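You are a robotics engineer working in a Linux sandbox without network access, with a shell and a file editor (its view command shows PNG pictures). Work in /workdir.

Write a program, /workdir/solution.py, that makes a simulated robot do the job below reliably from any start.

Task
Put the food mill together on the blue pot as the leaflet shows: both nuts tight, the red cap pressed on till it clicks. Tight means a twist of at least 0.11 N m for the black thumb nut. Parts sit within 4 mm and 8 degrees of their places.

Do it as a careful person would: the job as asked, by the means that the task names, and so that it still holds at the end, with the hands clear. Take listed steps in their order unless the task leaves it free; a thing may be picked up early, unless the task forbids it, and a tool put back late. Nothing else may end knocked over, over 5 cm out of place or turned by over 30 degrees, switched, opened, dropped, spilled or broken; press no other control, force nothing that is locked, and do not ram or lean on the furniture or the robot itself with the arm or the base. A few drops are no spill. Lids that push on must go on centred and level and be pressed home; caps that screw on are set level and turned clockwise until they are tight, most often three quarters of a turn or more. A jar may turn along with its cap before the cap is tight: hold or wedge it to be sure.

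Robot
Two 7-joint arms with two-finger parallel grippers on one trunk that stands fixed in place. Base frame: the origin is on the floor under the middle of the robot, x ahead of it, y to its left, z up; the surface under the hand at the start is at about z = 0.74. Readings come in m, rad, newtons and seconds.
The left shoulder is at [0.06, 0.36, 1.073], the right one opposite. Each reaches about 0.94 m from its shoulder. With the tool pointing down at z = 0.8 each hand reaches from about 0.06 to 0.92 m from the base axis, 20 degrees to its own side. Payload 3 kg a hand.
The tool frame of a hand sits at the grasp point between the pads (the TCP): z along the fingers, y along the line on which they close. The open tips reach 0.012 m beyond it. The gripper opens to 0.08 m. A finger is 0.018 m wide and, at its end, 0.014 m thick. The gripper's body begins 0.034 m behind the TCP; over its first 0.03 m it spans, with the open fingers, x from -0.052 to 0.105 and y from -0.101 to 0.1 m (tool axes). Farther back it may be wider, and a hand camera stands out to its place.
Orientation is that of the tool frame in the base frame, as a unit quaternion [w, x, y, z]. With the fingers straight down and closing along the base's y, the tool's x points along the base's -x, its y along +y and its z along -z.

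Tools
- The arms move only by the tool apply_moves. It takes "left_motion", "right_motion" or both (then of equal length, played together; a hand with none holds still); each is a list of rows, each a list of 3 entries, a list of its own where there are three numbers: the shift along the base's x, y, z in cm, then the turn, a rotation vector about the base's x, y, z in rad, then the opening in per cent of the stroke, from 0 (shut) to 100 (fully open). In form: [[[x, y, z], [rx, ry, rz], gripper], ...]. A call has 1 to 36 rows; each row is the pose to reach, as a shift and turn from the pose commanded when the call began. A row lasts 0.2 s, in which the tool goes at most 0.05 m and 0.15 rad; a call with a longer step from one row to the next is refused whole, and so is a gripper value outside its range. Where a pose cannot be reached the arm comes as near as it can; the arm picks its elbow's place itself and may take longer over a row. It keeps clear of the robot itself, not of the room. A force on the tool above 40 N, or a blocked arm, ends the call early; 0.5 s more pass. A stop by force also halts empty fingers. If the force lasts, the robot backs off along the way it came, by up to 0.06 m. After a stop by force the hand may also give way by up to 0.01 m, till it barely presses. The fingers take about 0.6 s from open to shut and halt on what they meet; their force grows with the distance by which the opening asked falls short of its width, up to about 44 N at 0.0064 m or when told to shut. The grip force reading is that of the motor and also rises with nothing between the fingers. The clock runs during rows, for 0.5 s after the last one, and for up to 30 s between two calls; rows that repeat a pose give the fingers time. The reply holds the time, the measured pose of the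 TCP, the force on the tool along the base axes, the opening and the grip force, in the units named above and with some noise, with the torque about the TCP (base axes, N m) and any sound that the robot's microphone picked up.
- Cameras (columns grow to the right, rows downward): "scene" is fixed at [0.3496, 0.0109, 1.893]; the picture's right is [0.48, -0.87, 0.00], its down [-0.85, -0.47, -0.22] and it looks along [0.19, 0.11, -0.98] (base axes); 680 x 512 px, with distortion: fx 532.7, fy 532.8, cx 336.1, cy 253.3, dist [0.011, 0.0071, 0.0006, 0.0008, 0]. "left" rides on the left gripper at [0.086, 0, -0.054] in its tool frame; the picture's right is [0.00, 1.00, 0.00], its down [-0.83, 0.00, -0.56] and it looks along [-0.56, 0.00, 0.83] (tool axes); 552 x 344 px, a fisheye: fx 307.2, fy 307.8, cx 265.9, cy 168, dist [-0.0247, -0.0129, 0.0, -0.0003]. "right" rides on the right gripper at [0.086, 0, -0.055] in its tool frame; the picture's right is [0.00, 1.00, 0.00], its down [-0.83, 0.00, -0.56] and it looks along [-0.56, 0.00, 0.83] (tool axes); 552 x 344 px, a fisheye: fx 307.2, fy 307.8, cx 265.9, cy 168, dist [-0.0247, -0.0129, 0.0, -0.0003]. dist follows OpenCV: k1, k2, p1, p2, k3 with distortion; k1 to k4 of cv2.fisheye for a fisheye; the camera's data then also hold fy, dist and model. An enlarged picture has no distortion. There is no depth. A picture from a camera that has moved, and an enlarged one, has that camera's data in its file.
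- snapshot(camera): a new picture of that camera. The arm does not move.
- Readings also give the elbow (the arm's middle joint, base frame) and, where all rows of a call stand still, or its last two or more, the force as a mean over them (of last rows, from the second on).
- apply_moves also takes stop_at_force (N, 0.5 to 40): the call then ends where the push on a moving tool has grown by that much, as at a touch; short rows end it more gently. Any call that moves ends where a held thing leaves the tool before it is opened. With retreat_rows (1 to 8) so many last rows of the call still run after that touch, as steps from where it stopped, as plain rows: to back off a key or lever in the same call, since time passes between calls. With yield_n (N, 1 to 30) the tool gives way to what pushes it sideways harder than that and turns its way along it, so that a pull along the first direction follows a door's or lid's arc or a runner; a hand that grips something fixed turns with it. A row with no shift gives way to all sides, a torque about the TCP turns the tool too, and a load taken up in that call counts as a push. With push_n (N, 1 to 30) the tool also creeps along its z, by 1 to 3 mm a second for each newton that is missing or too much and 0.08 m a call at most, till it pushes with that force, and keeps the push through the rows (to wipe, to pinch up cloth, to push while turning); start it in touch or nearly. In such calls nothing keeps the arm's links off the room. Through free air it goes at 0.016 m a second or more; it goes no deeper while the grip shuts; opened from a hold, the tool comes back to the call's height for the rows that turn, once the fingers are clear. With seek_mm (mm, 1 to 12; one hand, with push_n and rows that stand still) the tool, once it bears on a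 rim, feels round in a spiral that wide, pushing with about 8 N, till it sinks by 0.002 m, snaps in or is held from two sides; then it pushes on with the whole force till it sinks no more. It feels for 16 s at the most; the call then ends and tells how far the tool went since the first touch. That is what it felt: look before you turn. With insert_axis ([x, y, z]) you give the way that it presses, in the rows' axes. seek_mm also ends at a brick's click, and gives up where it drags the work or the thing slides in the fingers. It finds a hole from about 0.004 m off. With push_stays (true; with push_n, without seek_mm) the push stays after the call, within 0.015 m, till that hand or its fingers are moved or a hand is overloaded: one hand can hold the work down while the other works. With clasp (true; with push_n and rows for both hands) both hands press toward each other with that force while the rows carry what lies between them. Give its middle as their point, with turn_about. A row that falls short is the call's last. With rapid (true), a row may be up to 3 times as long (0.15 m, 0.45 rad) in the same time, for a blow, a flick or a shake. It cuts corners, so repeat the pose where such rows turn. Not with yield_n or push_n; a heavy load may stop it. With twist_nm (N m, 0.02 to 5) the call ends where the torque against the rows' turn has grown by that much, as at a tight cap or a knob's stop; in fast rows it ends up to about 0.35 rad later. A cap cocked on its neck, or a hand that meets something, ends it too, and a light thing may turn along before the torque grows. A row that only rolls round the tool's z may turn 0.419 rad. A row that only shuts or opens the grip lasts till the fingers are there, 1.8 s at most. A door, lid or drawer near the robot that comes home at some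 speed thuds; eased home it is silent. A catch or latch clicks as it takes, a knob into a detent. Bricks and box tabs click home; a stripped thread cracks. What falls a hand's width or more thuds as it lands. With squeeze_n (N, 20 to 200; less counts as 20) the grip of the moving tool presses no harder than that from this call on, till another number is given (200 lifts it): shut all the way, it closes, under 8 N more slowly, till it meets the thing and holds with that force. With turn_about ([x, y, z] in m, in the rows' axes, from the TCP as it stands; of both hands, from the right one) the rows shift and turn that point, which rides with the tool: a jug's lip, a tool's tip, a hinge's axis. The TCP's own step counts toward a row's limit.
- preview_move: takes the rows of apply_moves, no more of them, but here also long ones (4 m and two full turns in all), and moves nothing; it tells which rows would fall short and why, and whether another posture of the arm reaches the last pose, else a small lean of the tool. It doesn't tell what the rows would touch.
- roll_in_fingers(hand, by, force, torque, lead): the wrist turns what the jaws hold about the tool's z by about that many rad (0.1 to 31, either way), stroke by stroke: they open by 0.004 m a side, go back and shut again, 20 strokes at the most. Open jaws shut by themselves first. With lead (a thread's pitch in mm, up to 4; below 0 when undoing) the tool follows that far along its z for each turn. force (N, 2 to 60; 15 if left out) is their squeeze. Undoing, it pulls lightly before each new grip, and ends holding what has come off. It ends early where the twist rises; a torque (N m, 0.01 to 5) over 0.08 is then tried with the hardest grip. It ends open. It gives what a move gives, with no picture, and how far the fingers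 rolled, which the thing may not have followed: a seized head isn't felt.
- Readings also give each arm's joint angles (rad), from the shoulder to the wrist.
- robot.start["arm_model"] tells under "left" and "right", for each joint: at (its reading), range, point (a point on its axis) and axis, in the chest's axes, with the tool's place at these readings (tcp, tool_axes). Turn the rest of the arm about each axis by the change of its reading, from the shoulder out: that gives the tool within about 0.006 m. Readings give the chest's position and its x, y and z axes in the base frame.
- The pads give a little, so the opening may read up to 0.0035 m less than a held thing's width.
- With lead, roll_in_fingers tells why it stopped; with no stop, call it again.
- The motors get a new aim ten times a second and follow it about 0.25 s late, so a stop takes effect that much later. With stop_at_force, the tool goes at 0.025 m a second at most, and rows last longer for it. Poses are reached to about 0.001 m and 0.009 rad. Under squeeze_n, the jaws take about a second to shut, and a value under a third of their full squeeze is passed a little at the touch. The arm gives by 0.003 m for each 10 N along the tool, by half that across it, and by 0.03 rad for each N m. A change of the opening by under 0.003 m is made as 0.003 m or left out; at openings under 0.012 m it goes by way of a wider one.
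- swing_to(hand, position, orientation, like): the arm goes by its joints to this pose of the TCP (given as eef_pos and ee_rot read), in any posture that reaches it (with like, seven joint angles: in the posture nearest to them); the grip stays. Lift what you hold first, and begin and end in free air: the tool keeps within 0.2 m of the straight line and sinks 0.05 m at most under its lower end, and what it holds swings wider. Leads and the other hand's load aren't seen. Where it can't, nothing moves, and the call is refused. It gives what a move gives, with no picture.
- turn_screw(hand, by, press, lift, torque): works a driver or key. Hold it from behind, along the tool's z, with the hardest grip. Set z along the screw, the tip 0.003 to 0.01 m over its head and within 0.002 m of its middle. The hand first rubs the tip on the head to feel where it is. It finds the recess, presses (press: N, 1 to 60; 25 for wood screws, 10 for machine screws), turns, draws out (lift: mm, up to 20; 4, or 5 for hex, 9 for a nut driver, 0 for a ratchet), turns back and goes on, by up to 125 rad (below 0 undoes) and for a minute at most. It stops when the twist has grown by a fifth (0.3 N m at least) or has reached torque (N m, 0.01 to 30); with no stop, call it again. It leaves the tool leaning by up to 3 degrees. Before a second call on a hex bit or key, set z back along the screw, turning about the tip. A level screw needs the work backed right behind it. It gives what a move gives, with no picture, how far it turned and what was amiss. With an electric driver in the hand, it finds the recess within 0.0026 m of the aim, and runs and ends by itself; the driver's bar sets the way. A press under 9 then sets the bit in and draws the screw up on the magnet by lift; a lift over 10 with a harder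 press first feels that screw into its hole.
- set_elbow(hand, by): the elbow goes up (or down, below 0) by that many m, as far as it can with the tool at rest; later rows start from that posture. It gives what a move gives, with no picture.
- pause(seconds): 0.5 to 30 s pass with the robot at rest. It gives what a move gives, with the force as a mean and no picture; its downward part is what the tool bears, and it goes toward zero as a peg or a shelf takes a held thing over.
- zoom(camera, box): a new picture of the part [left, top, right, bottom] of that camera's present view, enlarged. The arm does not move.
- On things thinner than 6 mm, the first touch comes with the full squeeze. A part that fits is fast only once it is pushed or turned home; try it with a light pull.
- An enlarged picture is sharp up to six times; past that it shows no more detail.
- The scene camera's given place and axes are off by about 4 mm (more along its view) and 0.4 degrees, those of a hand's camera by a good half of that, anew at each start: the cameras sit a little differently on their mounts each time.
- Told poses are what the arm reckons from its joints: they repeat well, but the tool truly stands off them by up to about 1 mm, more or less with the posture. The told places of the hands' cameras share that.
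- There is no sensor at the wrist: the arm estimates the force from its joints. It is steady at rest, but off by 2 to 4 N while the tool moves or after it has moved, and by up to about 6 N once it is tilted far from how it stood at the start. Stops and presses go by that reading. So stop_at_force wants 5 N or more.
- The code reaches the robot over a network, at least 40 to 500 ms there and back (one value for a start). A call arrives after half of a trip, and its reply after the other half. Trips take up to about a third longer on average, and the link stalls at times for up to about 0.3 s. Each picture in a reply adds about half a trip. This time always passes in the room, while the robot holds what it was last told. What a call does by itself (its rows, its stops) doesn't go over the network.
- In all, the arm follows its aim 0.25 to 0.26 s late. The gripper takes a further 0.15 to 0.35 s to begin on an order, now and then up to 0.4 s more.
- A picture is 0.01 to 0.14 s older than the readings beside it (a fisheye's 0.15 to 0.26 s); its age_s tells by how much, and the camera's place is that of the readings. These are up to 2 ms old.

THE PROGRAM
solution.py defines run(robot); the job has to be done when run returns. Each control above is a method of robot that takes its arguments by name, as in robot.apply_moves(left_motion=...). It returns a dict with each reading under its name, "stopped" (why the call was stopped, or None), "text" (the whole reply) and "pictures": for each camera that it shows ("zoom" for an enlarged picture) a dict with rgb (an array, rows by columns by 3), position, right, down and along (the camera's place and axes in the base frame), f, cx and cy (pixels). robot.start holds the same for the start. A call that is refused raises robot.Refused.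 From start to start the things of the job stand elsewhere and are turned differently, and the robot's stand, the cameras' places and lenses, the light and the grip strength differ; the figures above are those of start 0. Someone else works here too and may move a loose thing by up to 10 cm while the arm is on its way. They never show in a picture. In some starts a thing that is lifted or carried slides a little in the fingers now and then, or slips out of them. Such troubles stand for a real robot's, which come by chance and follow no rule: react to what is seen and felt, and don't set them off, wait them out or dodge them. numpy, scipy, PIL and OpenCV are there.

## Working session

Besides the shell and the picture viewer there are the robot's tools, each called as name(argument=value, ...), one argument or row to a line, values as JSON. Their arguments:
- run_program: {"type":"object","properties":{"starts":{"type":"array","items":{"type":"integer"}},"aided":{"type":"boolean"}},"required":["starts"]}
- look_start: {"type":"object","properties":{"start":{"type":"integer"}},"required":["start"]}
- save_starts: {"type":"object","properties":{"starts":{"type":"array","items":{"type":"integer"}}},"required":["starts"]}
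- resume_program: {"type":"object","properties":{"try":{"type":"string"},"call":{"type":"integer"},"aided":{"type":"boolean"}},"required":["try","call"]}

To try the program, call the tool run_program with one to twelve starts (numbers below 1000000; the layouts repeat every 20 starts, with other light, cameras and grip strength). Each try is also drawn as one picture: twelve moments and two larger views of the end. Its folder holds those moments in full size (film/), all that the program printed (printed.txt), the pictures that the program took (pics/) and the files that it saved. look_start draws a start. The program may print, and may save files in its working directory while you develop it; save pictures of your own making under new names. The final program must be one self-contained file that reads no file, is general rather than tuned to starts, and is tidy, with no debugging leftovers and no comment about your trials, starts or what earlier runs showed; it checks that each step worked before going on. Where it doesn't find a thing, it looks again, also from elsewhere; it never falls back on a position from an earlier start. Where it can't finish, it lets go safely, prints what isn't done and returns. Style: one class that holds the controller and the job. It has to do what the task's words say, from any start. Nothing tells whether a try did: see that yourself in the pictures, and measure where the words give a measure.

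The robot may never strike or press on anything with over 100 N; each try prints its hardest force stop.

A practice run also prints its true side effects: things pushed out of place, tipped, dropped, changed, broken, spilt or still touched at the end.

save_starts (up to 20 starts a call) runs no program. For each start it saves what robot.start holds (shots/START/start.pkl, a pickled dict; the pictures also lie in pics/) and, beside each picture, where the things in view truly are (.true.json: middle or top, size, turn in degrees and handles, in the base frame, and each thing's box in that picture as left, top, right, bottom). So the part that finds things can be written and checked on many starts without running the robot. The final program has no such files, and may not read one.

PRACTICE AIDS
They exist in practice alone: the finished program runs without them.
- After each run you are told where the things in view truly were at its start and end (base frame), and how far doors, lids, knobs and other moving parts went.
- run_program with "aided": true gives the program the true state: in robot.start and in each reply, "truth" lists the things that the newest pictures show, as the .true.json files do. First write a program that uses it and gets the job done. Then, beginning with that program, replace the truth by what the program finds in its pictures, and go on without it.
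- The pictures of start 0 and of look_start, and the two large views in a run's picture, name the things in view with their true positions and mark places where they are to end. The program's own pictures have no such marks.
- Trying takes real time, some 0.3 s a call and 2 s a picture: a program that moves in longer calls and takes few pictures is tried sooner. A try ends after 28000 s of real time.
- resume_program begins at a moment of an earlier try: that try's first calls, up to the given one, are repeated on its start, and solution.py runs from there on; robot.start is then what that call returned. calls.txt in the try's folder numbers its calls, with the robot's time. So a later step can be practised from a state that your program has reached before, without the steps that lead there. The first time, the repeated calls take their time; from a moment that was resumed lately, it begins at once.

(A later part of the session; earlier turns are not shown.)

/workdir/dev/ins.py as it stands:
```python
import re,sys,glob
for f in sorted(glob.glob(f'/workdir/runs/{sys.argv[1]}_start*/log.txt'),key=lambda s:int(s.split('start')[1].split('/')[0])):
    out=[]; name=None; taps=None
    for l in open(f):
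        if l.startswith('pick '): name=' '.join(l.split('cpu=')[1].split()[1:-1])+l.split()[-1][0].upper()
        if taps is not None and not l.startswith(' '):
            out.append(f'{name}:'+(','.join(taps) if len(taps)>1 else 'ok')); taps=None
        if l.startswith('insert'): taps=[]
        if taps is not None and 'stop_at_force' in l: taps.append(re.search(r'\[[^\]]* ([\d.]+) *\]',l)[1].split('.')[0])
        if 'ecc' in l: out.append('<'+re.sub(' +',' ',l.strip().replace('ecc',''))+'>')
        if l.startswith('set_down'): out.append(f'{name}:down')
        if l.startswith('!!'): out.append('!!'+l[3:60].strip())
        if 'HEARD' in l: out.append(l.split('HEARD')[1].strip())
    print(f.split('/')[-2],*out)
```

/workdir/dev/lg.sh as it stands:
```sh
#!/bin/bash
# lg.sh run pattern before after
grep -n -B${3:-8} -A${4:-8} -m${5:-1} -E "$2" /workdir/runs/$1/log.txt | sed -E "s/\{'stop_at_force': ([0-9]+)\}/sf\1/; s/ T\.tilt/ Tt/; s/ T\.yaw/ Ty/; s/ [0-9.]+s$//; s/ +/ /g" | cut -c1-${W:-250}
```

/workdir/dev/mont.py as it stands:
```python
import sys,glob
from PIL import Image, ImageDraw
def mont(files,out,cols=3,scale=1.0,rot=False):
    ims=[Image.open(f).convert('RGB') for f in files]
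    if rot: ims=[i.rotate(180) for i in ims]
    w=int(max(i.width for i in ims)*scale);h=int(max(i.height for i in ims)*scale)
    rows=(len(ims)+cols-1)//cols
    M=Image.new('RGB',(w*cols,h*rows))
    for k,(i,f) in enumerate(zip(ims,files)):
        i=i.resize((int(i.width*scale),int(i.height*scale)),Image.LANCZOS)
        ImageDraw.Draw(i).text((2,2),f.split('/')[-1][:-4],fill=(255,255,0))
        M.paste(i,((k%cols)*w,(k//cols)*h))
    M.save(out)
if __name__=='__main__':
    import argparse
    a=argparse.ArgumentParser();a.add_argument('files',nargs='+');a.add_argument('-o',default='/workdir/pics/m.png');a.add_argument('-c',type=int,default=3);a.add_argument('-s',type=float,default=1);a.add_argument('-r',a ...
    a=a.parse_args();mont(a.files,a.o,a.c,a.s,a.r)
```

run_program(
  starts=[1,4,6,9,12,13,14,15,16,17,18,19],
  aided=true,
)

```text
start 1: the program ran to its end; ended at 916 s after 387 calls; force stops 0; side effects: none; picture: runs/024_start1/film.png
truly, at the start (base frame, m): blue enamel pot middle [0.645, 0.172, 0.78], turned -67.0 degrees; mill hopper middle [0.656, 0.572, 0.788], turned -85.0 degrees; sieve disc middle [0.826, -0.161, 0.757], turned 3.0 degrees; mill paddle middle [0.719, -0.028, 0.791], turned -177.0 degrees; spacer sleeve middle [0.503, 0.295, 0.754], turned 95.0 degrees; cross bar middle [0.486, 0.47, 0.752], turned -74.0 degrees; mill crank middle [0.647, -0.137, 0.771], turned 23.0 degrees; black thumb nut middle [0.529, -0.181, 0.756], turned -57.0 degrees; black thumb nut middle [0.569, -0.136, 0.756], turned -87.0 degrees; red spindle cap middle [0.744, -0.222, 0.757], turned 110.0 degrees; food mill leaflet middle [0.93, 0.268, 0.873], turned -98.0 degrees; hopper board middle [0.612, 0.568, 0.744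], turned -85.0 degrees; paddle board middle [0.67, -0.116, 0.752], turned -88.0 degrees
truly, at the end (base frame, m): blue enamel pot middle [0.645, 0.171, 0.78], turned -67.0 degrees; mill hopper middle [0.645, 0.171, 0.841], turned -128.0 degrees; sieve disc middle [0.645, 0.17, 0.812], turned -1.0 degrees; mill paddle middle [0.645, 0.17, 0.851], turned -127.0 degrees; spacer sleeve middle [0.645, 0.169, 0.845], turned 91.0 degrees; cross bar middle [0.645, 0.17, 0.864], turned -128.0 degrees; mill crank middle [0.67, 0.151, 0.891], turned -38.0 degrees; black thumb nut middle [0.705, 0.248, 0.876], turned -55.0 degrees; black thumb nut middle [0.585, 0.093, 0.876], turned -46.0 degrees; red spindle cap middle [0.646, 0.169, 0.891], turned 95.0 degrees; hopper board middle [0.612, 0.568, 0.744], turned -85.0 degrees
the food mill is together
end t=915.9 calls=387 cpu=66 real=1095

start 4: the program ran to its end; ended at 1081 s after 499 calls; force stops 0; side effects: none; picture: runs/024_start4/film.png
truly, at the start (base frame, m): blue enamel pot middle [0.614, 0.187, 0.78], turned 11.0 degrees; mill hopper middle [0.576, 0.504, 0.788], turned -79.0 degrees; sieve disc middle [0.61, -0.19, 0.757], turned -90.0 degrees; mill paddle middle [0.61, -0.06, 0.794], turned -90.0 degrees; spacer sleeve middle [0.671, -0.31, 0.754], turned 52.0 degrees; cross bar middle [0.419, 0.455, 0.752], turned -102.0 degrees; mill crank middle [0.505, -0.164, 0.771], turned -90.0 degrees; black thumb nut middle [0.385, 0.128, 0.748], turned 58.0 degrees; black thumb nut middle [0.459, -0.084, 0.756], turned 37.0 degrees; red spindle cap middle [0.412, -0.153, 0.757], turned -119.0 degrees; paddle board middle [0.53, -0.125, 0.752], turned -90.0 degrees
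truly, at the end (base frame, m): blue enamel pot middle [0.613, 0.184, 0.78], turned 9.0 degrees; mill hopper middle [0.614, 0.184, 0.841], turned -132.0 degrees; sieve disc middle [0.613, 0.184, 0.812], turned -40.0 degrees; mill paddle middle [0.613, 0.183, 0.851], turned -133.0 degrees; spacer sleeve middle [0.613, 0.183, 0.845], turned 103.0 degrees; cross bar middle [0.614, 0.184, 0.864], turned -132.0 degrees; mill crank middle [0.636, 0.162, 0.89], turned -43.0 degrees; black thumb nut middle [0.68, 0.256, 0.876], turned 35.0 degrees; black thumb nut middle [0.548, 0.112, 0.876], turned 30.0 degrees; red spindle cap middle [0.614, 0.182, 0.892], turned -75.0 degrees; hopper board middle [0.532, 0.495, 0.744], turned -79.0 degrees
nut 1: nut 1 doesn't bear on the bar
the food mill is together
end t=1080.6 calls=499 cpu=75 real=1249

start 6: the program ran to its end; ended at 1077 s after 450 calls; force stops 0; side effects: none; picture: runs/024_start6/film.png
truly, at the start (base frame, m): blue enamel pot middle [0.565, 0.16, 0.78], turned -27.0 degrees; mill hopper middle [0.53, 0.447, 0.788], turned -115.0 degrees; sieve disc middle [0.607, -0.229, 0.757], turned 152.0 degrees; mill paddle middle [0.56, -0.06, 0.794], turned -90.0 degrees; spacer sleeve middle [0.327, 0.142, 0.754], turned -40.0 degrees; cross bar middle [0.344, 0.496, 0.752], turned 100.0 degrees; mill crank middle [0.439, -0.111, 0.771], turned -175.0 degrees; black thumb nut middle [0.308, -0.198, 0.752], turned -87.0 degrees; black thumb nut middle [0.653, -0.058, 0.748], turned 29.0 degrees; red spindle cap middle [0.569, -0.334, 0.749], turned 51.0 degrees; hopper board middle [0.478, 0.472, 0.744], turned -92.0 degrees; paddle board middle [0.48, -0.125, 0.752], turned -90.0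 degrees; food mill leaflet middle [0.832, 0.17, 0.873], turned -76.0 degrees
truly, at the end (base frame, m): blue enamel pot middle [0.564, 0.159, 0.78], turned -26.0 degrees; mill hopper middle [0.564, 0.159, 0.841], turned -127.0 degrees; sieve disc middle [0.564, 0.159, 0.812], turned -148.0 degrees; mill paddle middle [0.565, 0.158, 0.851], turned -127.0 degrees; spacer sleeve middle [0.565, 0.158, 0.845], turned -56.0 degrees; cross bar middle [0.565, 0.159, 0.864], turned 53.0 degrees; mill crank middle [0.59, 0.139, 0.89], turned -37.0 degrees; black thumb nut middle [0.505, 0.081, 0.876], turned -55.0 degrees; black thumb nut middle [0.624, 0.237, 0.876], turned 19.0 degrees; red spindle cap middle [0.566, 0.158, 0.893], turned 96.0 degrees; hopper board middle [0.478, 0.472, 0.744], turned -92.0 degrees
disc: the disc slipped out of the fingers
the food mill is together
end t=1077.1 calls=450 cpu=73 real=1216

start 9: the program ran to its end; ended at 1032 s after 475 calls; force stops 0; side effects: none; picture: runs/024_start9/film.png
truly, at the start (base frame, m): blue enamel pot middle [0.663, 0.233, 0.78], turned -69.0 degrees; mill hopper middle [0.642, 0.589, 0.788], turned -9.0 degrees; sieve disc middle [0.696, -0.198, 0.755], turned 99.0 degrees; mill paddle middle [0.77, 0.072, 0.789], turned -1.0 degrees; spacer sleeve middle [0.564, -0.135, 0.762], turned -108.0 degrees; cross bar middle [0.586, 0.4, 0.749], turned -171.0 degrees; mill crank middle [0.606, -0.025, 0.771], turned 69.0 degrees; black thumb nut middle [0.5, -0.04, 0.756], turned 41.0 degrees; black thumb nut middle [0.526, 0.171, 0.748], turned -66.0 degrees; red spindle cap middle [0.488, -0.102, 0.757], turned -36.0 degrees; paddle board middle [0.641, -0.041, 0.752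], turned -96.0 degrees
truly, at the end (base frame, m): blue enamel pot middle [0.663, 0.233, 0.78], turned -69.0 degrees; mill hopper middle [0.663, 0.234, 0.841], turned -90.0 degrees; sieve disc middle [0.663, 0.234, 0.812], turned -142.0 degrees; mill paddle middle [0.663, 0.235, 0.85], turned 90.0 degrees; spacer sleeve middle [0.663, 0.235, 0.845], turned -97.0 degrees; cross bar middle [0.663, 0.234, 0.864], turned 90.0 degrees; mill crank middle [0.667, -0.102, 0.771], turned -1.0 degrees; black thumb nut middle [0.662, 0.136, 0.876], turned 63.0 degrees; black thumb nut middle [0.663, 0.332, 0.876], turned -134.0 degrees; red spindle cap middle [0.488, -0.102, 0.757], turned -36.0 degrees; paddle board middle [0.641, -0.041, 0.752], turned -96.0 degrees
disc: the disc slipped out of the fingers
bar: the fingers missed the bar
bar: the fingers missed the bar
bar: the bar is no longer where it was
crank: the crank slipped out of the fingers
end t=1031.6 calls=475 cpu=92 real=1145

start 12: the program ran to its end; ended at 997 s after 390 calls; force stops 0; side effects: none; picture: runs/024_start12/film.png
truly, at the start (base frame, m): blue enamel pot middle [0.575, 0.252, 0.78], turned 17.0 degrees; mill hopper middle [0.632, 0.482, 0.788], turned -3.0 degrees; sieve disc middle [0.459, -0.105, 0.757], turned 155.0 degrees; mill paddle middle [0.685, 0.094, 0.784], turned 86.0 degrees; spacer sleeve middle [0.776, -0.183, 0.754], turned -178.0 degrees; cross bar middle [0.487, 0.644, 0.752], turned -103.0 degrees; mill crank middle [0.565, -0.028, 0.771], turned -115.0 degrees; black thumb nut middle [0.433, 0.148, 0.748], turned -50.0 degrees; black thumb nut middle [0.733, 0.157, 0.748], turned -16.0 degrees; red spindle cap middle [0.446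, -0.292, 0.749], turned 155.0 degrees; paddle board middle [0.58, -0.075, 0.752], turned -90.0 degrees; hopper board middle [0.585, 0.527, 0.744], turned -101.0 degrees; food mill leaflet middle [0.905, 0.281, 0.873], turned -80.0 degrees
truly, at the end (base frame, m): blue enamel pot middle [0.575, 0.252, 0.78], turned 17.0 degrees; mill hopper middle [0.575, 0.252, 0.841], turned -87.0 degrees; sieve disc middle [0.575, 0.251, 0.812], turned -161.0 degrees; mill paddle middle [0.576, 0.251, 0.851], turned -88.0 degrees; spacer sleeve middle [0.576, 0.25, 0.845], turned -179.0 degrees; cross bar middle [0.575, 0.251, 0.864], turned 93.0 degrees; mill crank middle [0.606, 0.252, 0.891], turned 2.0 degrees; black thumb nut middle [0.58, 0.154, 0.876], turned -24.0 degrees; black thumb nut middle [0.57, 0.35, 0.876], turned -9.0 degrees; red spindle cap middle [0.576, 0.251, 0.891], turned -145.0 degrees; hopper board middle [0.585, 0.527, 0.744], turned -101.0 degrees
the food mill is together
end t=997.2 calls=390 cpu=65 real=1092

start 13: the program ran to its end; ended at 1155 s after 510 calls; force stops 0; side effects: none; picture: runs/024_start13/film.png
truly, at the start (base frame, m): blue enamel pot middle [0.66, 0.224, 0.78], turned -166.0 degrees; mill hopper middle [0.589, 0.491, 0.788], turned -89.0 degrees; sieve disc middle [0.726, -0.215, 0.757], turned 157.0 degrees; mill paddle middle [0.451, -0.082, 0.791], turned 94.0 degrees; spacer sleeve middle [0.532, 0.06, 0.754], turned 119.0 degrees; cross bar middle [0.44, 0.563, 0.752], turned -95.0 degrees; mill crank middle [0.558, -0.124, 0.771], turned -123.0 degrees; black thumb nut middle [0.463, 0.109, 0.748], turned 41.0 degrees; black thumb nut middle [0.491, 0.194, 0.748], turned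 -155.0 degrees; red spindle cap middle [0.507, -0.299, 0.749], turned 47.0 degrees; paddle board middle [0.58, -0.125, 0.752], turned -90.0 degrees; hopper board middle [0.544, 0.49, 0.744], turned -89.0 degrees; food mill leaflet middle [0.948, 0.203, 0.873], turned -104.0 degrees
truly, at the end (base frame, m): blue enamel pot middle [0.66, 0.224, 0.78], turned -165.0 degrees; mill hopper middle [0.66, 0.224, 0.841], turned -105.0 degrees; sieve disc middle [0.661, 0.223, 0.812], turned -130.0 degrees; mill paddle middle [0.661, 0.223, 0.85], turned 74.0 degrees; spacer sleeve middle [0.661, 0.223, 0.845], turned 59.0 degrees; cross bar middle [0.66, 0.223, 0.864], turned 74.0 degrees; mill crank middle [0.69, 0.215, 0.89], turned -16.0 degrees; black thumb nut middle [0.634, 0.129, 0.876], turned 32.0 degrees; black thumb nut middle [0.686, 0.318, 0.876], turned -175.0 degrees; red spindle cap middle [0.661, 0.223, 0.893], turned -163.0 degrees; hopper board middle [0.544, 0.49, 0.744], turned -89.0 degrees
paddle: the paddle is no longer where it was
bar: the bar slipped out of the fingers
nut 1: the nut 1 is no longer where it was
nut 2: the nut 2 is no longer where it was
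the food mill is together
end t=1155.2 calls=510 cpu=96 real=1313

start 14: the program ran to its end; ended at 1026 s after 448 calls; force stops 0; side effects: none; picture: runs/024_start14/film.png
truly, at the start (base frame, m): blue enamel pot middle [0.584, 0.187, 0.78], turned 166.0 degrees; mill hopper middle [0.575, 0.472, 0.788], turned 33.0 degrees; sieve disc middle [0.673, -0.085, 0.757], turned -120.0 degrees; mill paddle middle [0.354, -0.172, 0.787], turned 30.0 degrees; spacer sleeve middle [0.811, -0.04, 0.754], turned -35.0 degrees; cross bar middle [0.381, 0.493, 0.751], turned -76.0 degrees; mill crank middle [0.484, -0.091, 0.771], turned -70.0 degrees; black thumb nut middle [0.452, 0.3, 0.748], turned 119.0 degrees; black thumb nut middle [0.358, 0.132, 0.748], turned 24.0 degrees; red spindle cap middle [0.456, -0.191, 0.757], turned 93.0 degrees; paddle board middle [0.53, -0.075, 0.752], turned -90.0 degrees; hopper board middle [0.536, 0.507, 0.744], turned -89.0 degrees
truly, at the end (base frame, m): blue enamel pot middle [0.588, 0.185, 0.78], turned 170.0 degrees; mill hopper middle [0.589, 0.185, 0.841], turned 54.0 degrees; sieve disc middle [0.59, 0.185, 0.812], turned -101.0 degrees; mill paddle middle [0.59, 0.184, 0.85], turned 54.0 degrees; spacer sleeve middle [0.589, 0.184, 0.845], turned 33.0 degrees; cross bar middle [0.589, 0.185, 0.864], turned -126.0 degrees; mill crank middle [0.614, 0.167, 0.891], turned -36.0 degrees; black thumb nut middle [0.646, 0.264, 0.876], turned 78.0 degrees; black thumb nut middle [0.531, 0.106, 0.876], turned 3.0 degrees; red spindle cap middle [0.59, 0.184, 0.891], turned 145.0 degrees; hopper board middle [0.536, 0.507, 0.744], turned -89.0 degrees
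sleeve: the sleeve is no longer where it was
the food mill is together
end t=1025.9 calls=448 cpu=74 real=1142

start 15: the program ran to its end; ended at 725 s after 329 calls; force stops 0; side effects: none; picture: runs/024_start15/film.png
truly, at the start (base frame, m): blue enamel pot middle [0.669, 0.116, 0.78], turned 168.0 degrees; mill hopper middle [0.681, 0.409, 0.788], turned -90.0 degrees; sieve disc middle [0.787, -0.238, 0.756], turned -146.0 degrees; mill paddle middle [0.509, 0.005, 0.783], turned -175.0 degrees; spacer sleeve middle [0.603, -0.392, 0.754], turned 91.0 degrees; cross bar middle [0.483, 0.308, 0.751], turned -99.0 degrees; mill crank middle [0.594, -0.272, 0.771], turned -26.0 degrees; black thumb nut middle [0.54, -0.201, 0.756], turned -159.0 degrees; black thumb nut middle [0.743, -0.053, 0.748], turned -92.0 degrees; red spindle cap middle [0.68, -0.154, 0.757], turned -44.0 degrees; paddle board middle [0.63, -0.225, 0.752], turned -90.0 degrees; hopper board middle [0.636, 0.409, 0.744], turned -90.0 degrees; food mill leaflet middle [0.916, 0.097, 0.873], turned -92.0 degrees
truly, at the end (base frame, m): blue enamel pot middle [0.669, 0.116, 0.78], turned 168.0 degrees; mill hopper middle [0.668, 0.116, 0.841], turned -130.0 degrees; sieve disc middle [0.668, 0.116, 0.812], turned -118.0 degrees; mill paddle middle [0.669, 0.117, 0.85], turned 50.0 degrees; spacer sleeve middle [0.668, 0.116, 0.845], turned 149.0 degrees; cross bar middle [0.669, 0.117, 0.864], turned -130.0 degrees; mill crank middle [0.594, -0.272, 0.771], turned -26.0 degrees; black thumb nut middle [0.731, 0.192, 0.876], turned -163.0 degrees; black thumb nut middle [0.664, 0.002, 0.748], turned -94.0 degrees; red spindle cap middle [0.68, -0.154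, 0.757], turned -44.0 degrees; paddle board middle [0.63, -0.225, 0.752], turned -90.0 degrees; food mill leaflet middle [0.916, 0.097, 0.873], turned -92.0 degrees
nut 1: the nut 1 is no longer where it was
nut 2: no hand can take the nut 2
nut 2: no hand can take the nut 2
nut 2: no hand can take the nut 2
nut 2: no hand can take the nut 2
end t=724.7 calls=329 cpu=85 real=812

start 16: the program ran to its end; ended at 396 s after 255 calls; force stops 0; side effects: none; picture: runs/024_start16/film.png
truly, at the start (base frame, m): blue enamel pot middle [0.56, 0.238, 0.78], turned -101.0 degrees; mill hopper middle [0.588, 0.538, 0.788], turned -89.0 degrees; sieve disc middle [0.686, -0.223, 0.757], turned 177.0 degrees; mill paddle middle [0.518, -0.264, 0.785], turned 102.0 degrees; spacer sleeve middle [0.484, 0.02, 0.762], turned 1.0 degrees; cross bar middle [0.438, 0.264, 0.744], turned 92.0 degrees; mill crank middle [0.508, -0.107, 0.771], turned -24.0 degrees; black thumb nut middle [0.677, 0.089, 0.748], turned 147.0 degrees; black thumb nut middle [0.416, -0.272, 0.748], turned 89.0 degrees; red spindle cap middle [0.471, -0.157, 0.757], turned 89.0 degrees; food mill leaflet middle [0.82, 0.212, 0.873], turned -87.0 degrees; paddle board middle [0.541, -0.095, 0.752], turned -91.0 degrees; hopper board middle [0.543, 0.537, 0.744], turned -89.0 degrees
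truly, at the end (base frame, m): blue enamel pot middle [0.56, 0.238, 0.78], turned -101.0 degrees; mill hopper middle [0.56, 0.238, 0.841], turned -118.0 degrees; sieve disc middle [0.56, 0.238, 0.812], turned -128.0 degrees; mill paddle middle [0.56, 0.239, 0.85], turned 62.0 degrees; cross bar middle [0.438, 0.264, 0.744], turned 92.0 degrees; mill crank middle [0.508, -0.107, 0.771], turned -24.0 degrees; black thumb nut middle [0.677, 0.089, 0.748], turned 147.0 degrees; black thumb nut middle [0.416, -0.272, 0.748], turned 89.0 degrees; red spindle cap middle [0.471, -0.157, 0.757], turned 89.0 degrees; hopper board middle [0.543, 0.537, 0.744], turned -89.0 degrees; food mill leaflet middle [0.82, 0.212, 0.873], turned -87.0 degrees; paddle board middle [0.541, -0.095, 0.752], turned -91.0 degrees
bar: no hand can take the bar
bar: no hand can take the bar
bar: no hand can take the bar
bar: no hand can take the bar
bar: no hand can take the bar
end t=395.0 calls=255 cpu=57 real=572

start 17: the program ran to its end; ended at 1198 s after 462 calls; force stops 0; side effects: none; picture: runs/024_start17/film.png
truly, at the start (base frame, m): blue enamel pot middle [0.663, 0.105, 0.78], turned -107.0 degrees; mill hopper middle [0.666, 0.42, 0.788], turned -82.0 degrees; sieve disc middle [0.759, -0.317, 0.756], turned 102.0 degrees; mill paddle middle [0.665, -0.103, 0.791], turned 25.0 degrees; spacer sleeve middle [0.532, -0.284, 0.762], turned 100.0 degrees; cross bar middle [0.502, 0.438, 0.752], turned -90.0 degrees; mill crank middle [0.586, -0.218, 0.771], turned -76.0 degrees; black thumb nut middle [0.516, 0.17, 0.748], turned 16.0 degrees; black thumb nut middle [0.519, 0.114, 0.748], turned 134.0 degrees; red spindle cap middle [0.602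, -0.301, 0.757], turned -179.0 degrees; hopper board middle [0.61, 0.408, 0.744], turned -95.0 degrees; paddle board middle [0.63, -0.175, 0.752], turned -90.0 degrees; food mill leaflet middle [0.974, 0.172, 0.873], turned -100.0 degrees
truly, at the end (base frame, m): blue enamel pot middle [0.663, 0.105, 0.78], turned -107.0 degrees; mill hopper middle [0.663, 0.105, 0.841], turned -119.0 degrees; sieve disc middle [0.663, 0.105, 0.812], turned 157.0 degrees; mill paddle middle [0.663, 0.104, 0.851], turned 60.0 degrees; spacer sleeve middle [0.663, 0.104, 0.845], turned 139.0 degrees; cross bar middle [0.663, 0.104, 0.864], turned -119.0 degrees; mill crank middle [0.69, 0.089, 0.89], turned -30.0 degrees; black thumb nut middle [0.711, 0.19, 0.876], turned -30.0 degrees; black thumb nut middle [0.615, 0.019, 0.876], turned 139.0 degrees; red spindle cap middle [0.664, 0.103, 0.892], turned -119.0 degrees
nut 2: the nut 2 is no longer where it was
the food mill is together
end t=1197.7 calls=462 cpu=86 real=1228

start 18: the program ran to its end; ended at 1220 s after 547 calls; force stops 0; side effects: none; picture: runs/024_start18/film.png
truly, at the start (base frame, m): blue enamel pot middle [0.69, 0.081, 0.78], turned -16.0 degrees; mill hopper middle [0.675, 0.365, 0.788], turned -90.0 degrees; sieve disc middle [0.743, -0.308, 0.757], turned -173.0 degrees; mill paddle middle [0.766, -0.176, 0.791], turned -114.0 degrees; spacer sleeve middle [0.459, -0.295, 0.754], turned -111.0 degrees; cross bar middle [0.505, 0.284, 0.752], turned -116.0 degrees; mill crank middle [0.579, -0.28, 0.771], turned 89.0 degrees; black thumb nut middle [0.555, -0.049, 0.748], turned 149.0 degrees; black thumb nut middle [0.508, 0.028, 0.748], turned -13.0 degrees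; red spindle cap middle [0.59, -0.418, 0.749], turned 19.0 degrees; paddle board middle [0.63, -0.225, 0.752], turned -90.0 degrees; food mill leaflet middle [0.969, 0.109, 0.873], turned -85.0 degrees; hopper board middle [0.63, 0.365, 0.744], turned -90.0 degrees
truly, at the end (base frame, m): blue enamel pot middle [0.689, 0.081, 0.78], turned -17.0 degrees; mill hopper middle [0.69, 0.081, 0.841], turned -134.0 degrees; sieve disc middle [0.691, 0.081, 0.812], turned -115.0 degrees; mill paddle middle [0.691, 0.08, 0.85], turned -142.0 degrees; spacer sleeve middle [0.691, 0.08, 0.845], turned -76.0 degrees; cross bar middle [0.691, 0.081, 0.864], turned -134.0 degrees; mill crank middle [0.64, 0.075, 0.839], turned 32.0 degrees; black thumb nut middle [0.758, 0.151, 0.876], turned 44.0 degrees; black thumb nut middle [0.622, 0.01, 0.876], turned 2.0 degrees; red spindle cap middle [0.59, -0.418, 0.749], turned 19.0 degrees; hopper board middle [0.63, 0.365, 0.744], turned -90.0 degrees
sleeve: the sleeve slipped out of the fingers
sleeve: the sleeve is no longer where it was
crank: the crank slipped out of the fingers
crank: the crank is nowhere to be seen
crank: the crank is nowhere to be seen
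end t=1220.0 calls=547 cpu=105 real=1298

start 19: the program ran to its end; ended at 1371 s after 775 calls; force stops 0; side effects: fm nut1 is still touched; picture: runs/024_start19/film.png
truly, at the start (base frame, m): blue enamel pot middle [0.649, 0.101, 0.78], turned -129.0 degrees; mill hopper middle [0.625, 0.467, 0.788], turned -89.0 degrees; sieve disc middle [0.66, -0.24, 0.757], turned -90.0 degrees; mill paddle middle [0.761, -0.077, 0.784], turned 0.0 degrees; spacer sleeve middle [0.506, 0.051, 0.754], turned 170.0 degrees; cross bar middle [0.474, 0.198, 0.744], turned 111.0 degrees; mill crank middle [0.555, -0.214, 0.771], turned -90.0 degrees; black thumb nut middle [0.448, 0.038, 0.748], turned 169.0 degrees; black thumb nut middle [0.399, -0.322, 0.748], turned 33.0 degrees; red spindle cap middle [0.74, -0.363, 0.749], turned -146.0 degrees; paddle board middle [0.58, -0.175, 0.752], turned -90.0 degrees; hopper board middle [0.58, 0.466, 0.744], turned -89.0 degrees; food mill leaflet middle [0.917, 0.115, 0.873], turned -86.0 degrees
truly, at the end (base frame, m): blue enamel pot middle [0.649, 0.101, 0.78], turned -129.0 degrees; mill hopper middle [0.649, 0.101, 0.841], turned -115.0 degrees; sieve disc middle [0.649, 0.101, 0.812], turned -45.0 degrees; mill paddle middle [0.649, 0.101, 0.85], turned 65.0 degrees; spacer sleeve middle [0.648, 0.1, 0.845], turned 81.0 degrees; cross bar middle [0.648, 0.101, 0.864], turned 65.0 degrees; mill crank middle [0.562, -0.209, 0.771], turned -89.0 degrees; black thumb nut middle [0.689, 0.19, 0.876], turned -160.0 degrees; black thumb nut middle [0.606, 0.006, 0.904], turned 120.0 degrees; red spindle cap middle [0.74, -0.363, 0.749], turned -146.0 degrees; paddle board middle [0.587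, -0.169, 0.752], turned -89.0 degrees; food mill leaflet middle [0.917, 0.115, 0.873], turned -86.0 degrees; hopper board middle [0.58, 0.466, 0.744], turned -89.0 degrees
nut 2: the nut 2 won't go into its place
nut 2: the nut 2 won't go into its place
nut 2: the nut 2 won't go into its place
nut 2: the nut 2 won't go into its place
nut 2: the nut 2 won't go into its place
end t=1370.8 calls=775 cpu=76 real=1472
```

```bash
cd /workdir && python3 dev/ins.py 024 | sed -E 's/< drag[^>]*>//g; s/< after[^>]*>//g' | cut -c1-700; for s in 6 13 4; do W=230 dev/lg.sh 024_start$s '^press_cap' 3 8; done
```

```text
024_start1 hopperL:ok discR:down discL:ok < [-0. -0.8]> paddleL:ok  sleeveL:ok   < [-0.7 -0.1]> barL:ok nut 1L:ok nut 2R:ok crankL:ok capR:ok 'snap' !!the food mill is together !!end t=915.9 calls=387 cpu=66 real=1095
024_start4 hopperL:ok discR:ok < [0.4 1.4]> paddleL:ok  sleeveR:907,895,895,895,895,895,895 sleeveR:895,895,895,896,895,895,859   < [ 0.3 -0.1]> barL:ok nut 1L:ok !!nut 1: nut 1 doesn't bear on the bar nut 2L:ok crankL:ok crankL:909,909,885 capL:ok 'snap' !!the food mill is together !!end t=1080.6 calls=499 cpu=75 real=1249
024_start6 hopperL:855,855,851 !!disc: the disc slipped out of the fingers discR:ok < [-0.8 0.1]> paddleR:ok  sleeveR:896,896,896,861   < [ 1.5 -0.4]> barL:893,892,872 nut 1L:ok nut 2R:down nut 2R:down nut 2L:ok crankL:897,886 capR:ok 'snap' !!the food mill is together !!end t=1077.1 calls=450 cpu=73 real=1216
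024_start9 hopperL:ok discR:down !!disc: the disc slipped out of the fingers discR:down discL:ok < [-0.3 0. ]> paddleL:ok  sleeveL:896,896,861  !!bar: the fingers missed the bar  !!bar: the fingers missed the bar   barL:down !!bar: the bar is no longer where it was  < [-0.1 -0. ]> barL:ok nut 1L:ok nut 2L:ok crankR:down !!crank: the crank slipped out of the fingers !!end t=1031.6 calls=475 cpu=92 real=1145
024_start12 hopperL:855,855,851 discL:ok < [-0.1 -1.2]> paddleL:ok  sleeveR:ok   < [-0.4 -0.7]> barL:ok nut 1R:ok nut 2L:ok crankL:ok capL:ok 'snap' !!the food mill is together !!end t=997.2 calls=390 cpu=65 real=1092
024_start13 hopperL:ok discR:down discL:ok !!paddle: the paddle is no longer where it was < [-0.2 -0.6]> paddleL:ok  sleeveL:ok   !!bar: the bar slipped out of the fingers   < [ 0.3 -0.1]> barL:884,873 nut 1L:ok !!nut 1: the nut 1 is no longer where it was !!nut 2: the nut 2 is no longer where it was nut 2L:ok crankL:909,896,884 capL:ok 'snap' !!the food mill is together !!end t=1155.2 calls=510 cpu=96 real=1313
024_start14 hopperL:853,854,851 discR:ok < [ 0.5 -0.2]> paddleL:ok  !!sleeve: the sleeve is no longer where it was sleeveR:896,896,897,896,861   < [ 1.1 -0.1]> barL:ok nut 1L:ok nut 2L:ok crankL:ok capL:ok 'snap' !!the food mill is together !!end t=1025.9 calls=448 cpu=74 real=1142
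024_start15 hopperL:ok discR:ok < [-0.3 0.9]> paddleL:ok  sleeveR:ok   < [0.9 0.5]> barL:894,894,893,893,874 !!nut 1: the nut 1 is no longer where it was nut 1L:ok !!nut 2: no hand can take the nut 2 !!nut 2: no hand can take the nut 2 !!nut 2: no hand can take the nut 2 !!nut 2: no hand can take the nut 2 !!end t=724.7 calls=329 cpu=85 real=812
024_start16 hopperL:ok discR:ok < [-1.4 -0.1]> paddleR:ok  sleeveL:ok   !!bar: no hand can take the bar   !!bar: no hand can take the bar  !!bar: no hand can take the bar   !!bar: no hand can take the bar  !!bar: no hand can take the bar !!end t=395.0 calls=255 cpu=57 real=572
024_start17 hopperL:855,851 discR:ok < [0.4 0.5]> paddleR:ok  sleeveR:ok   < [-0.1 0.4]> barL:ok nut 1L:ok !!nut 2: the nut 2 is no longer where it was nut 2R:895,895,895,895,895,895,895 nut 2R:ok crankL:ok capR:ok 'snap' !!the food mill is together !!end t=1197.7 calls=462 cpu=86 real=1228
024_start18 hopperL:ok discR:ok < [-0.1 0.3]> paddleR:ok  'thud' !!sleeve: the sleeve slipped out of the fingers !!sleeve: the sleeve is no longer where it was sleeveL:ok   < [ 1.6 -0.1]> barL:895,885,883,874 nut 1L:ok nut 2R:ok crankR:ok !!crank: the crank slipped out of the fingers !!crank: the crank is nowhere to be seen !!crank: the crank is nowhere to be seen !!end t=1220.0 calls=547 cpu=105 real=1298
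024_start19 hopperL:ok discR:836,828 < [ 0.5 -1. ]> paddleR:ok  sleeveL:896,896,896,896,896,861   < [0.3 0.4]> barL:ok nut 1L:ok nut 2R:896,896,896,896,895,896,896 nut 2R:896,895,896,895,896,895,896 !!nut 2: the nut 2 won't go into its place nut 2R:down nut 2R:896,896,896,896,896,896,896 nut 2R:896,896,896,896,896,896,896 !!nut 2: the nut 2 won't go into its place nut 2R:down nut 2R:895,896,895,895,895,896,895 nut 2R:895,895,895,895,896,896,895 !!nut 2: the nut 2 won't go into its place nut 2R:down nut 2R:895,895,895,895,895,895,895 nut 2R:895,895,895,895,895,895,895 !!nut 2: the nut 2 won't go into its place nut 2R:down nut 2R:895,895,895,895,895,895,895 nut 2R:895,895,895,895,895,895,895 !
315-release #436 t=1048.5 cpu=71
316- #437 t=1049.8 r [565.2 162.1 897.8] w 0.0551 F [-0.9, 1.4, -0.5] M [-0.3, -0.07, -0.09] heard: snap | HEARD 'snap'
317- fit176 #440 cap q=0.95 at [564.9 158.7 884. ] moved [-0.2 -0.1 0.1] tilt 1.7 yaw 45.0 err [-0.9 0.6 -0. ] Tt 1 Ty 96.0
318:press_cap #440 t=1053.6 cpu=72 cap
319- #442 t=1062.8 r [ 359.8 -629.9 1060.1] w 0.0799 F [-1.8, 1.3, -0.1] M [-0.22, -0.18, 0.1] {'hand': 'right', 'position': [0.36, -0.63, 1.06], 'orientation': [0.0, 0.0, 1.0, 0.0], 'like': [-0.73, -0.5, 0.0, 2.5, 0.0, 1.15, -0.7
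320- fit177 #445 cap q=0.97 at [565.8 157.7 883.9] moved [ 0.9 -1. -0. ] tilt 1.2 yaw 45.0 err [-0.1 -0.5 -0.1] Tt 1 Ty 96.0
321- fit178 #447 cap q=0.87 at [565.7 157.5 883.8] moved [-0.1 -0.2 -0.2] tilt 1.4 yaw 45.0 err [-0.1 -0.6 -0.2] Tt 1 Ty 96.0
322- fit179 #449 cap q=0.72 at [565.7 157.5 883.8] moved [-0. 0. 0.] tilt 1.6 yaw 45.0 err [-0.1 -0.7 -0.2] Tt 1 Ty 96.0
323-!! the food mill is together
324-!! end t=1077.1 calls=450 cpu=73 real=1216
361- #496 t=1132.6 l [662.8 220.3 897.5] w 0.0192 F [-1.1, -0.1, 2.3] M [-0.01, 0.09, 0.02] sf6 
362-release #496 t=1132.6 cpu=95
363- fit207 #500 cap q=0.98 at [661. 222.8 884.2] moved [-0.2 -0.2 0.5] tilt 0.9 yaw 149.9 err [ 0.2 -0.2 0.2] Tt 1 Ty -163.0
364:press_cap #500 t=1137.8 cpu=95 cap
365- #502 t=1145.5 l [661.3 222.6 913.9] w 0.0 F [-0.6, 0.6, -0.2] M [-0.11, 0.18, -0.04] sf14 heard: snap | STOP stopped in row 17 (left hand): the force on the tool changed by as much as was a | HEARD 'snap'
366- fit208 #505 cap q=0.97 at [661.4 223.2 884. ] moved [ 0.4 0.4 -0.2] tilt 0.6 yaw 149.9 err [0.5 0.2 0. ] Tt 1 Ty -163.0
367- fit209 #507 cap q=0.88 at [661.5 222.8 883.6] moved [ 0. -0.4 -0.4] tilt 0.6 yaw 149.9 err [ 0.5 -0.2 -0.4] Tt 1 Ty -163.0
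368- fit210 #509 cap q=0.73 at [661.4 222.8 883.6] moved [-0.1 -0. 0. ] tilt 0.7 yaw 149.9 err [ 0.5 -0.2 -0.4] Tt 1 Ty -163.0
369-!! the food mill is together
370-!! end t=1155.2 calls=510 cpu=96 real=1313
324- #485 t=1058.6 l [615.7 179.6 898.2] w 0.019 F [-2.3, 0.9, 3.8] M [0.1, 0.04, 0.25] sf6 
325-release #485 t=1058.6 cpu=73
326- fit185 #489 cap q=0.97 at [613.9 182.4 884.1] moved [-0.2 0. -0.1] tilt 2.1 yaw 44.7 err [0.1 0.2 0.1] Tt 2 Ty -75.0
327:press_cap #489 t=1063.7 cpu=74 cap
328- #491 t=1071.4 l [614.4 182.8 912.9] w 0.0 F [-0.6, 0.2, 1.9] M [-0.21, -0.07, 0.14] sf14 heard: snap | STOP stopped in row 18 (left hand): the force on the tool changed by as much as was a | HEARD 'snap'
329- fit186 #494 cap q=0.96 at [613.5 182.5 883.1] moved [-0.4 0. -0.9] tilt 1.5 yaw 44.7 err [-0.4 0.2 0.1] Tt 2 Ty -75.0
330- fit187 #496 cap q=0.71 at [613.6 182.8 883.6] moved [0. 0.4 0.4] tilt 1.4 yaw 44.7 err [-0.3 0.7 0.6] Tt 2 Ty -75.0
331- fit188 #498 cap q=0.61 at [613.6 182.8 883.2] moved [ 0. -0. -0.4] tilt 1.5 yaw 44.7 err [-0.3 0.6 0.2] Tt 2 Ty -75.0
332-!! the food mill is together
333-!! end t=1080.6 calls=499 cpu=75 real=1249
```

```bash
cd /workdir && W=200 dev/lg.sh 024_start19 '^line_up.*' 0 0 12 | grep line_up; grep -n -E "^pick.*nut 2" runs/024_start19/log.txt | head -2; awk '/^pick.*nut 2/{p++} p==1' runs/024_start19/log.txt | grep -v "stop_at_force" | sed -E 's/ +/ /g' | cut -c1-170 | head -40
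```

```text
13:line_up #46 t=71.5 cpu=10 1.1554620804621667 J [[0.209, 0.351, -0.332], [-0.148, -0.503, -0.546]]
34:line_up #71 t=116.8 cpu=12 0.785 J [[-0.295, -0.471, -0.41], [0.22, 0.606, -0.019]]
57:line_up #98 t=158.8 cpu=16 1.142 J [[-0.295, -0.471, -0.41], [0.321, 1.042, 0.066]]
84:line_up #135 t=220.8 cpu=24 -1.571 J [[0.335, 0.49, 0.243], [-0.138, -0.504, -0.555]]
121:line_up #204 t=337.2 cpu=33 1.141 J [[0.175, 0.349, 0.159], [-0.003, -0.548, -0.674]]
146:line_up #235 t=389.3 cpu=40 0.785 J [[0.279, 0.475, 0.36], [-0.003, -0.548, -0.674]]
184:line_up #287 t=634.9 cpu=47 0.524 J [[-0.525, -0.442, -0.197], [0.396, 0.197, -0.183]]
205:line_up #329 t=696.4 cpu=50 0.524 J [[-0.524, -0.442, -0.197], [0.731, 0.518, -0.148]]
240:line_up #388 t=791.4 cpu=53 0.0 J [[-0.524, -0.442, -0.197], [0.489, 0.202, -0.251]]
261:line_up #433 t=854.4 cpu=56 0.0 J [[-0.524, -0.443, -0.199], [0.773, 0.515, -0.201]]
296:line_up #490 t=944.6 cpu=60 1.047 J [[-0.522, -0.442, -0.199], [0.553, 0.213, -0.302]]
317:line_up #528 t=998.9 cpu=62 1.047 J [[-0.522, -0.442, -0.199], [0.859, 0.536, -0.298]]
181:pick #281 t=623.6 cpu=47 nut 2 right
237:pick #382 t=779.5 cpu=53 nut 2 right
pick #281 t=623.6 cpu=47 nut 2 right
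 fit100 #283 nut q=0.76 at [ 399.3 -321.5 739.8] moved [ 0.7 0.1 -1. ] tilt 0.6 yaw 3.1 err [ 0.3 0.6 -0.2] T.tilt 0 T.yaw 33.0 0.1s
line_up #287 t=634.9 cpu=47 0.524 J [[-0.525, -0.442, -0.197], [0.396, 0.197, -0.183]]
 fit101 #289 nut q=0.90 at [577.5 18.7 910.4] moved [-0.1 0.5 0.2] tilt 0.3 yaw 29.9 err [0.5 0.7 0.4] T.tilt 0 T.yaw 60.0 0.1s
 fit102 #289 nut q=0.88 at [577.6 19. 910.2] moved [0. 0.7 0.1] tilt 0.3 yaw 29.8 err [0.5 1. 0.2] T.tilt 0 T.yaw 60.0 0.1s
 fit103 #289 nut q=0.88 at [577.6 19. 910.2] moved [0. 0.7 0. ] tilt 0.4 yaw 29.7 err [0.5 1. 0.2] T.tilt 0 T.yaw 60.0 0.2s
 fit104 #290 bar q=0.81 at [646.7 96.4 860.5] moved [-2.6 -3.8 0.8] tilt 0.6 yaw 64.7 err [-1.3 -4.6 0.5] T.tilt 0 T.yaw 65.0 0.1s
 fit105 #291 stud q=0.37 at [605.3 9. 868.7] moved [0.5 1.3 0.2] tilt 0.6 yaw 64.7 0.1s
 fit106 #293 bar q=0.80 at [646.9 96.6 860.1] moved [ 0.2 0.2 -0.4] tilt 0.6 yaw 64.7 err [-1.1 -4.4 0.1] T.tilt 0 T.yaw 65.0 0.2s
 fit107 #294 stud q=0.39 at [604.8 8.2 869.1] moved [0. 0.5 0.7] tilt 0.6 yaw 64.7 0.1s
 fit108 #296 nut q=0.91 at [603.7 8.3 896.6] moved [-0. 0. -0.] tilt 0.3 yaw 30.4 err [-0.3 1.3 0.6] T.tilt 0 T.yaw 61.0 0.1s
 fit109 #296 nut q=0.91 at [603.7 8.4 896.6] moved [ 0. 0. -0.] tilt 0.3 yaw 30.4 err [-0.3 1.4 0.6] T.tilt 0 T.yaw 61.0 0.1s
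 fit110 #296 nut q=0.90 at [603.7 8.2 896.7] moved [-0. -0.1 0. ] tilt 0.3 yaw 30.4 err [-0.4 1.3 0.7] T.tilt 0 T.yaw 61.0 0.2s
 fit111 #297 bar q=0.67 at [646.8 96.5 859.9] moved [-0.1 -0. -0.2] tilt 0.6 yaw 64.8 err [-1.2 -4.4 -0.1] T.tilt 0 T.yaw 65.0 0.3s
 fit112 #298 stud q=0.34 at [606.7 9.1 869.1] moved [1.9 1.4 0.7] tilt 0.6 yaw 64.7 0.2s
insert #298 t=644.8 cpu=50 0.524 0.0007
line_up #329 t=696.4 cpu=50 0.524 J [[-0.524, -0.442, -0.197], [0.731, 0.518, -0.148]]
 fit113 #331 nut q=0.87 at [570.8 17.1 911.4] moved [ 0. 0.1 -0. ] tilt 0.4 yaw 29.6 err [-0.2 1.1 0.4] T.tilt 1 T.yaw 60.0 0.1s
 fit114 #331 nut q=0.86 at [570.8 17.2 911.4] moved [ 0. 0.1 -0.1] tilt 0.4 yaw 29.6 err [-0.2 1.1 0.4] T.tilt 1 T.yaw 60.0 0.1s
 fit115 #331 nut q=0.88 at [570.9 17.4 911.2] moved [ 0.1 0.4 -0.2] tilt 0.6 yaw 29.6 err [-0.1 1.4 0.2] T.tilt 1 T.yaw 60.0 0.2s
 fit116 #332 bar q=0.69 at [646.5 96.2 860.3] moved [-0.4 -0.3 0.4] tilt 0.7 yaw 64.8 err [-1.6 -4.7 0.3] T.tilt 0 T.yaw 65.0 0.1s
 fit117 #333 stud q=0.35 at [605.2 9.2 869.2] moved [0.6 1.7 0.4] tilt 0.7 yaw 64.8 0.1s
 fit118 #335 bar q=0.73 at [646.7 96.9 860.4] moved [0.3 0.7 0.1] tilt 0.6 yaw 64.8 err [-1.3 -4. 0.4] T.tilt 0 T.yaw 65.0 0.2s
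 fit119 #336 stud q=0.36 at [604.6 8.4 869.3] moved [0. 0.8 0.5] tilt 0.7 yaw 64.8 0.1s
 fit120 #338 nut q=0.91 at [604.5 8.2 896.6] moved [-0. -0. 0.] tilt 0.2 yaw 30.0 err [0.5 1.3 0.6] T.tilt 0 T.yaw 60.0 0.1s
 fit121 #338 nut q=0.89 at [604.5 8.2 896.7] moved [-0. -0.1 0. ] tilt 0.3 yaw 30.0 err [0.4 1.2 0.7] T.tilt 0 T.yaw 60.0 0.1s
 fit122 #338 nut q=0.90 at [604.4 8.1 896.7] moved [-0.1 -0.2 0.1] tilt 0.3 yaw 30.0 err [0.4 1.1 0.7] T.tilt 0 T.yaw 60.0 0.2s
 fit123 #339 bar q=0.72 at [646.6 96.4 860.5] moved [-0.1 -0.5 0.1] tilt 0.6 yaw 64.8 err [-1.4 -4.5 0.5] T.tilt 0 T.yaw 65.0 0.3s
 fit124 #340 stud q=0.30 at [604.6 8.4 869.3] moved [0. 0.8 0.5] tilt 0.7 yaw 64.8 0.2s
insert #340 t=704.0 cpu=52 0.524 0.0012
!! nut 2: the nut 2 won't go into its place
recover #374 t=759.5 cpu=52
set_down #374 t=759.5 cpu=52
release #376 t=768.1 cpu=52
find_mill #378 t=771.0 cpu=52
 fit125 #380 hopper q=0.94 at [648.8 100.4 799.2] moved [-0.6 0.4 0.9] tilt 0.3 yaw 66.0 err [ 0.8 -0.5 -1.3] T.tilt 0 T.yaw -115.0 0.2s
install #380 t=775.0 cpu=53 nut 2 J [[-0.524, -0.442, -0.197], [0.784, 0.714, -0.194]]
 fit126 #382 nut q=0.89 at [ 398.6 -322.2 740.4] moved [-0.7 -0.6 0.4] tilt 0.9 yaw 3.2 err [-0.3 -0.2 0.4] T.tilt 0 T.yaw 33.0 0.2s
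plan_fitting #382 t=779.5 cpu=53 nut 2
 -> right pitch/yaw at pick [0. 0. 0.] 78 goal 0
```

```bash
cd /workdir && python3 dev/mont.py runs/024_start19/fit104_bar.jpg runs/024_start19/fit112_stud.jpg runs/024_start19/fit111_bar.jpg -c 1 -s 0.8
```

```text
(no output)
```

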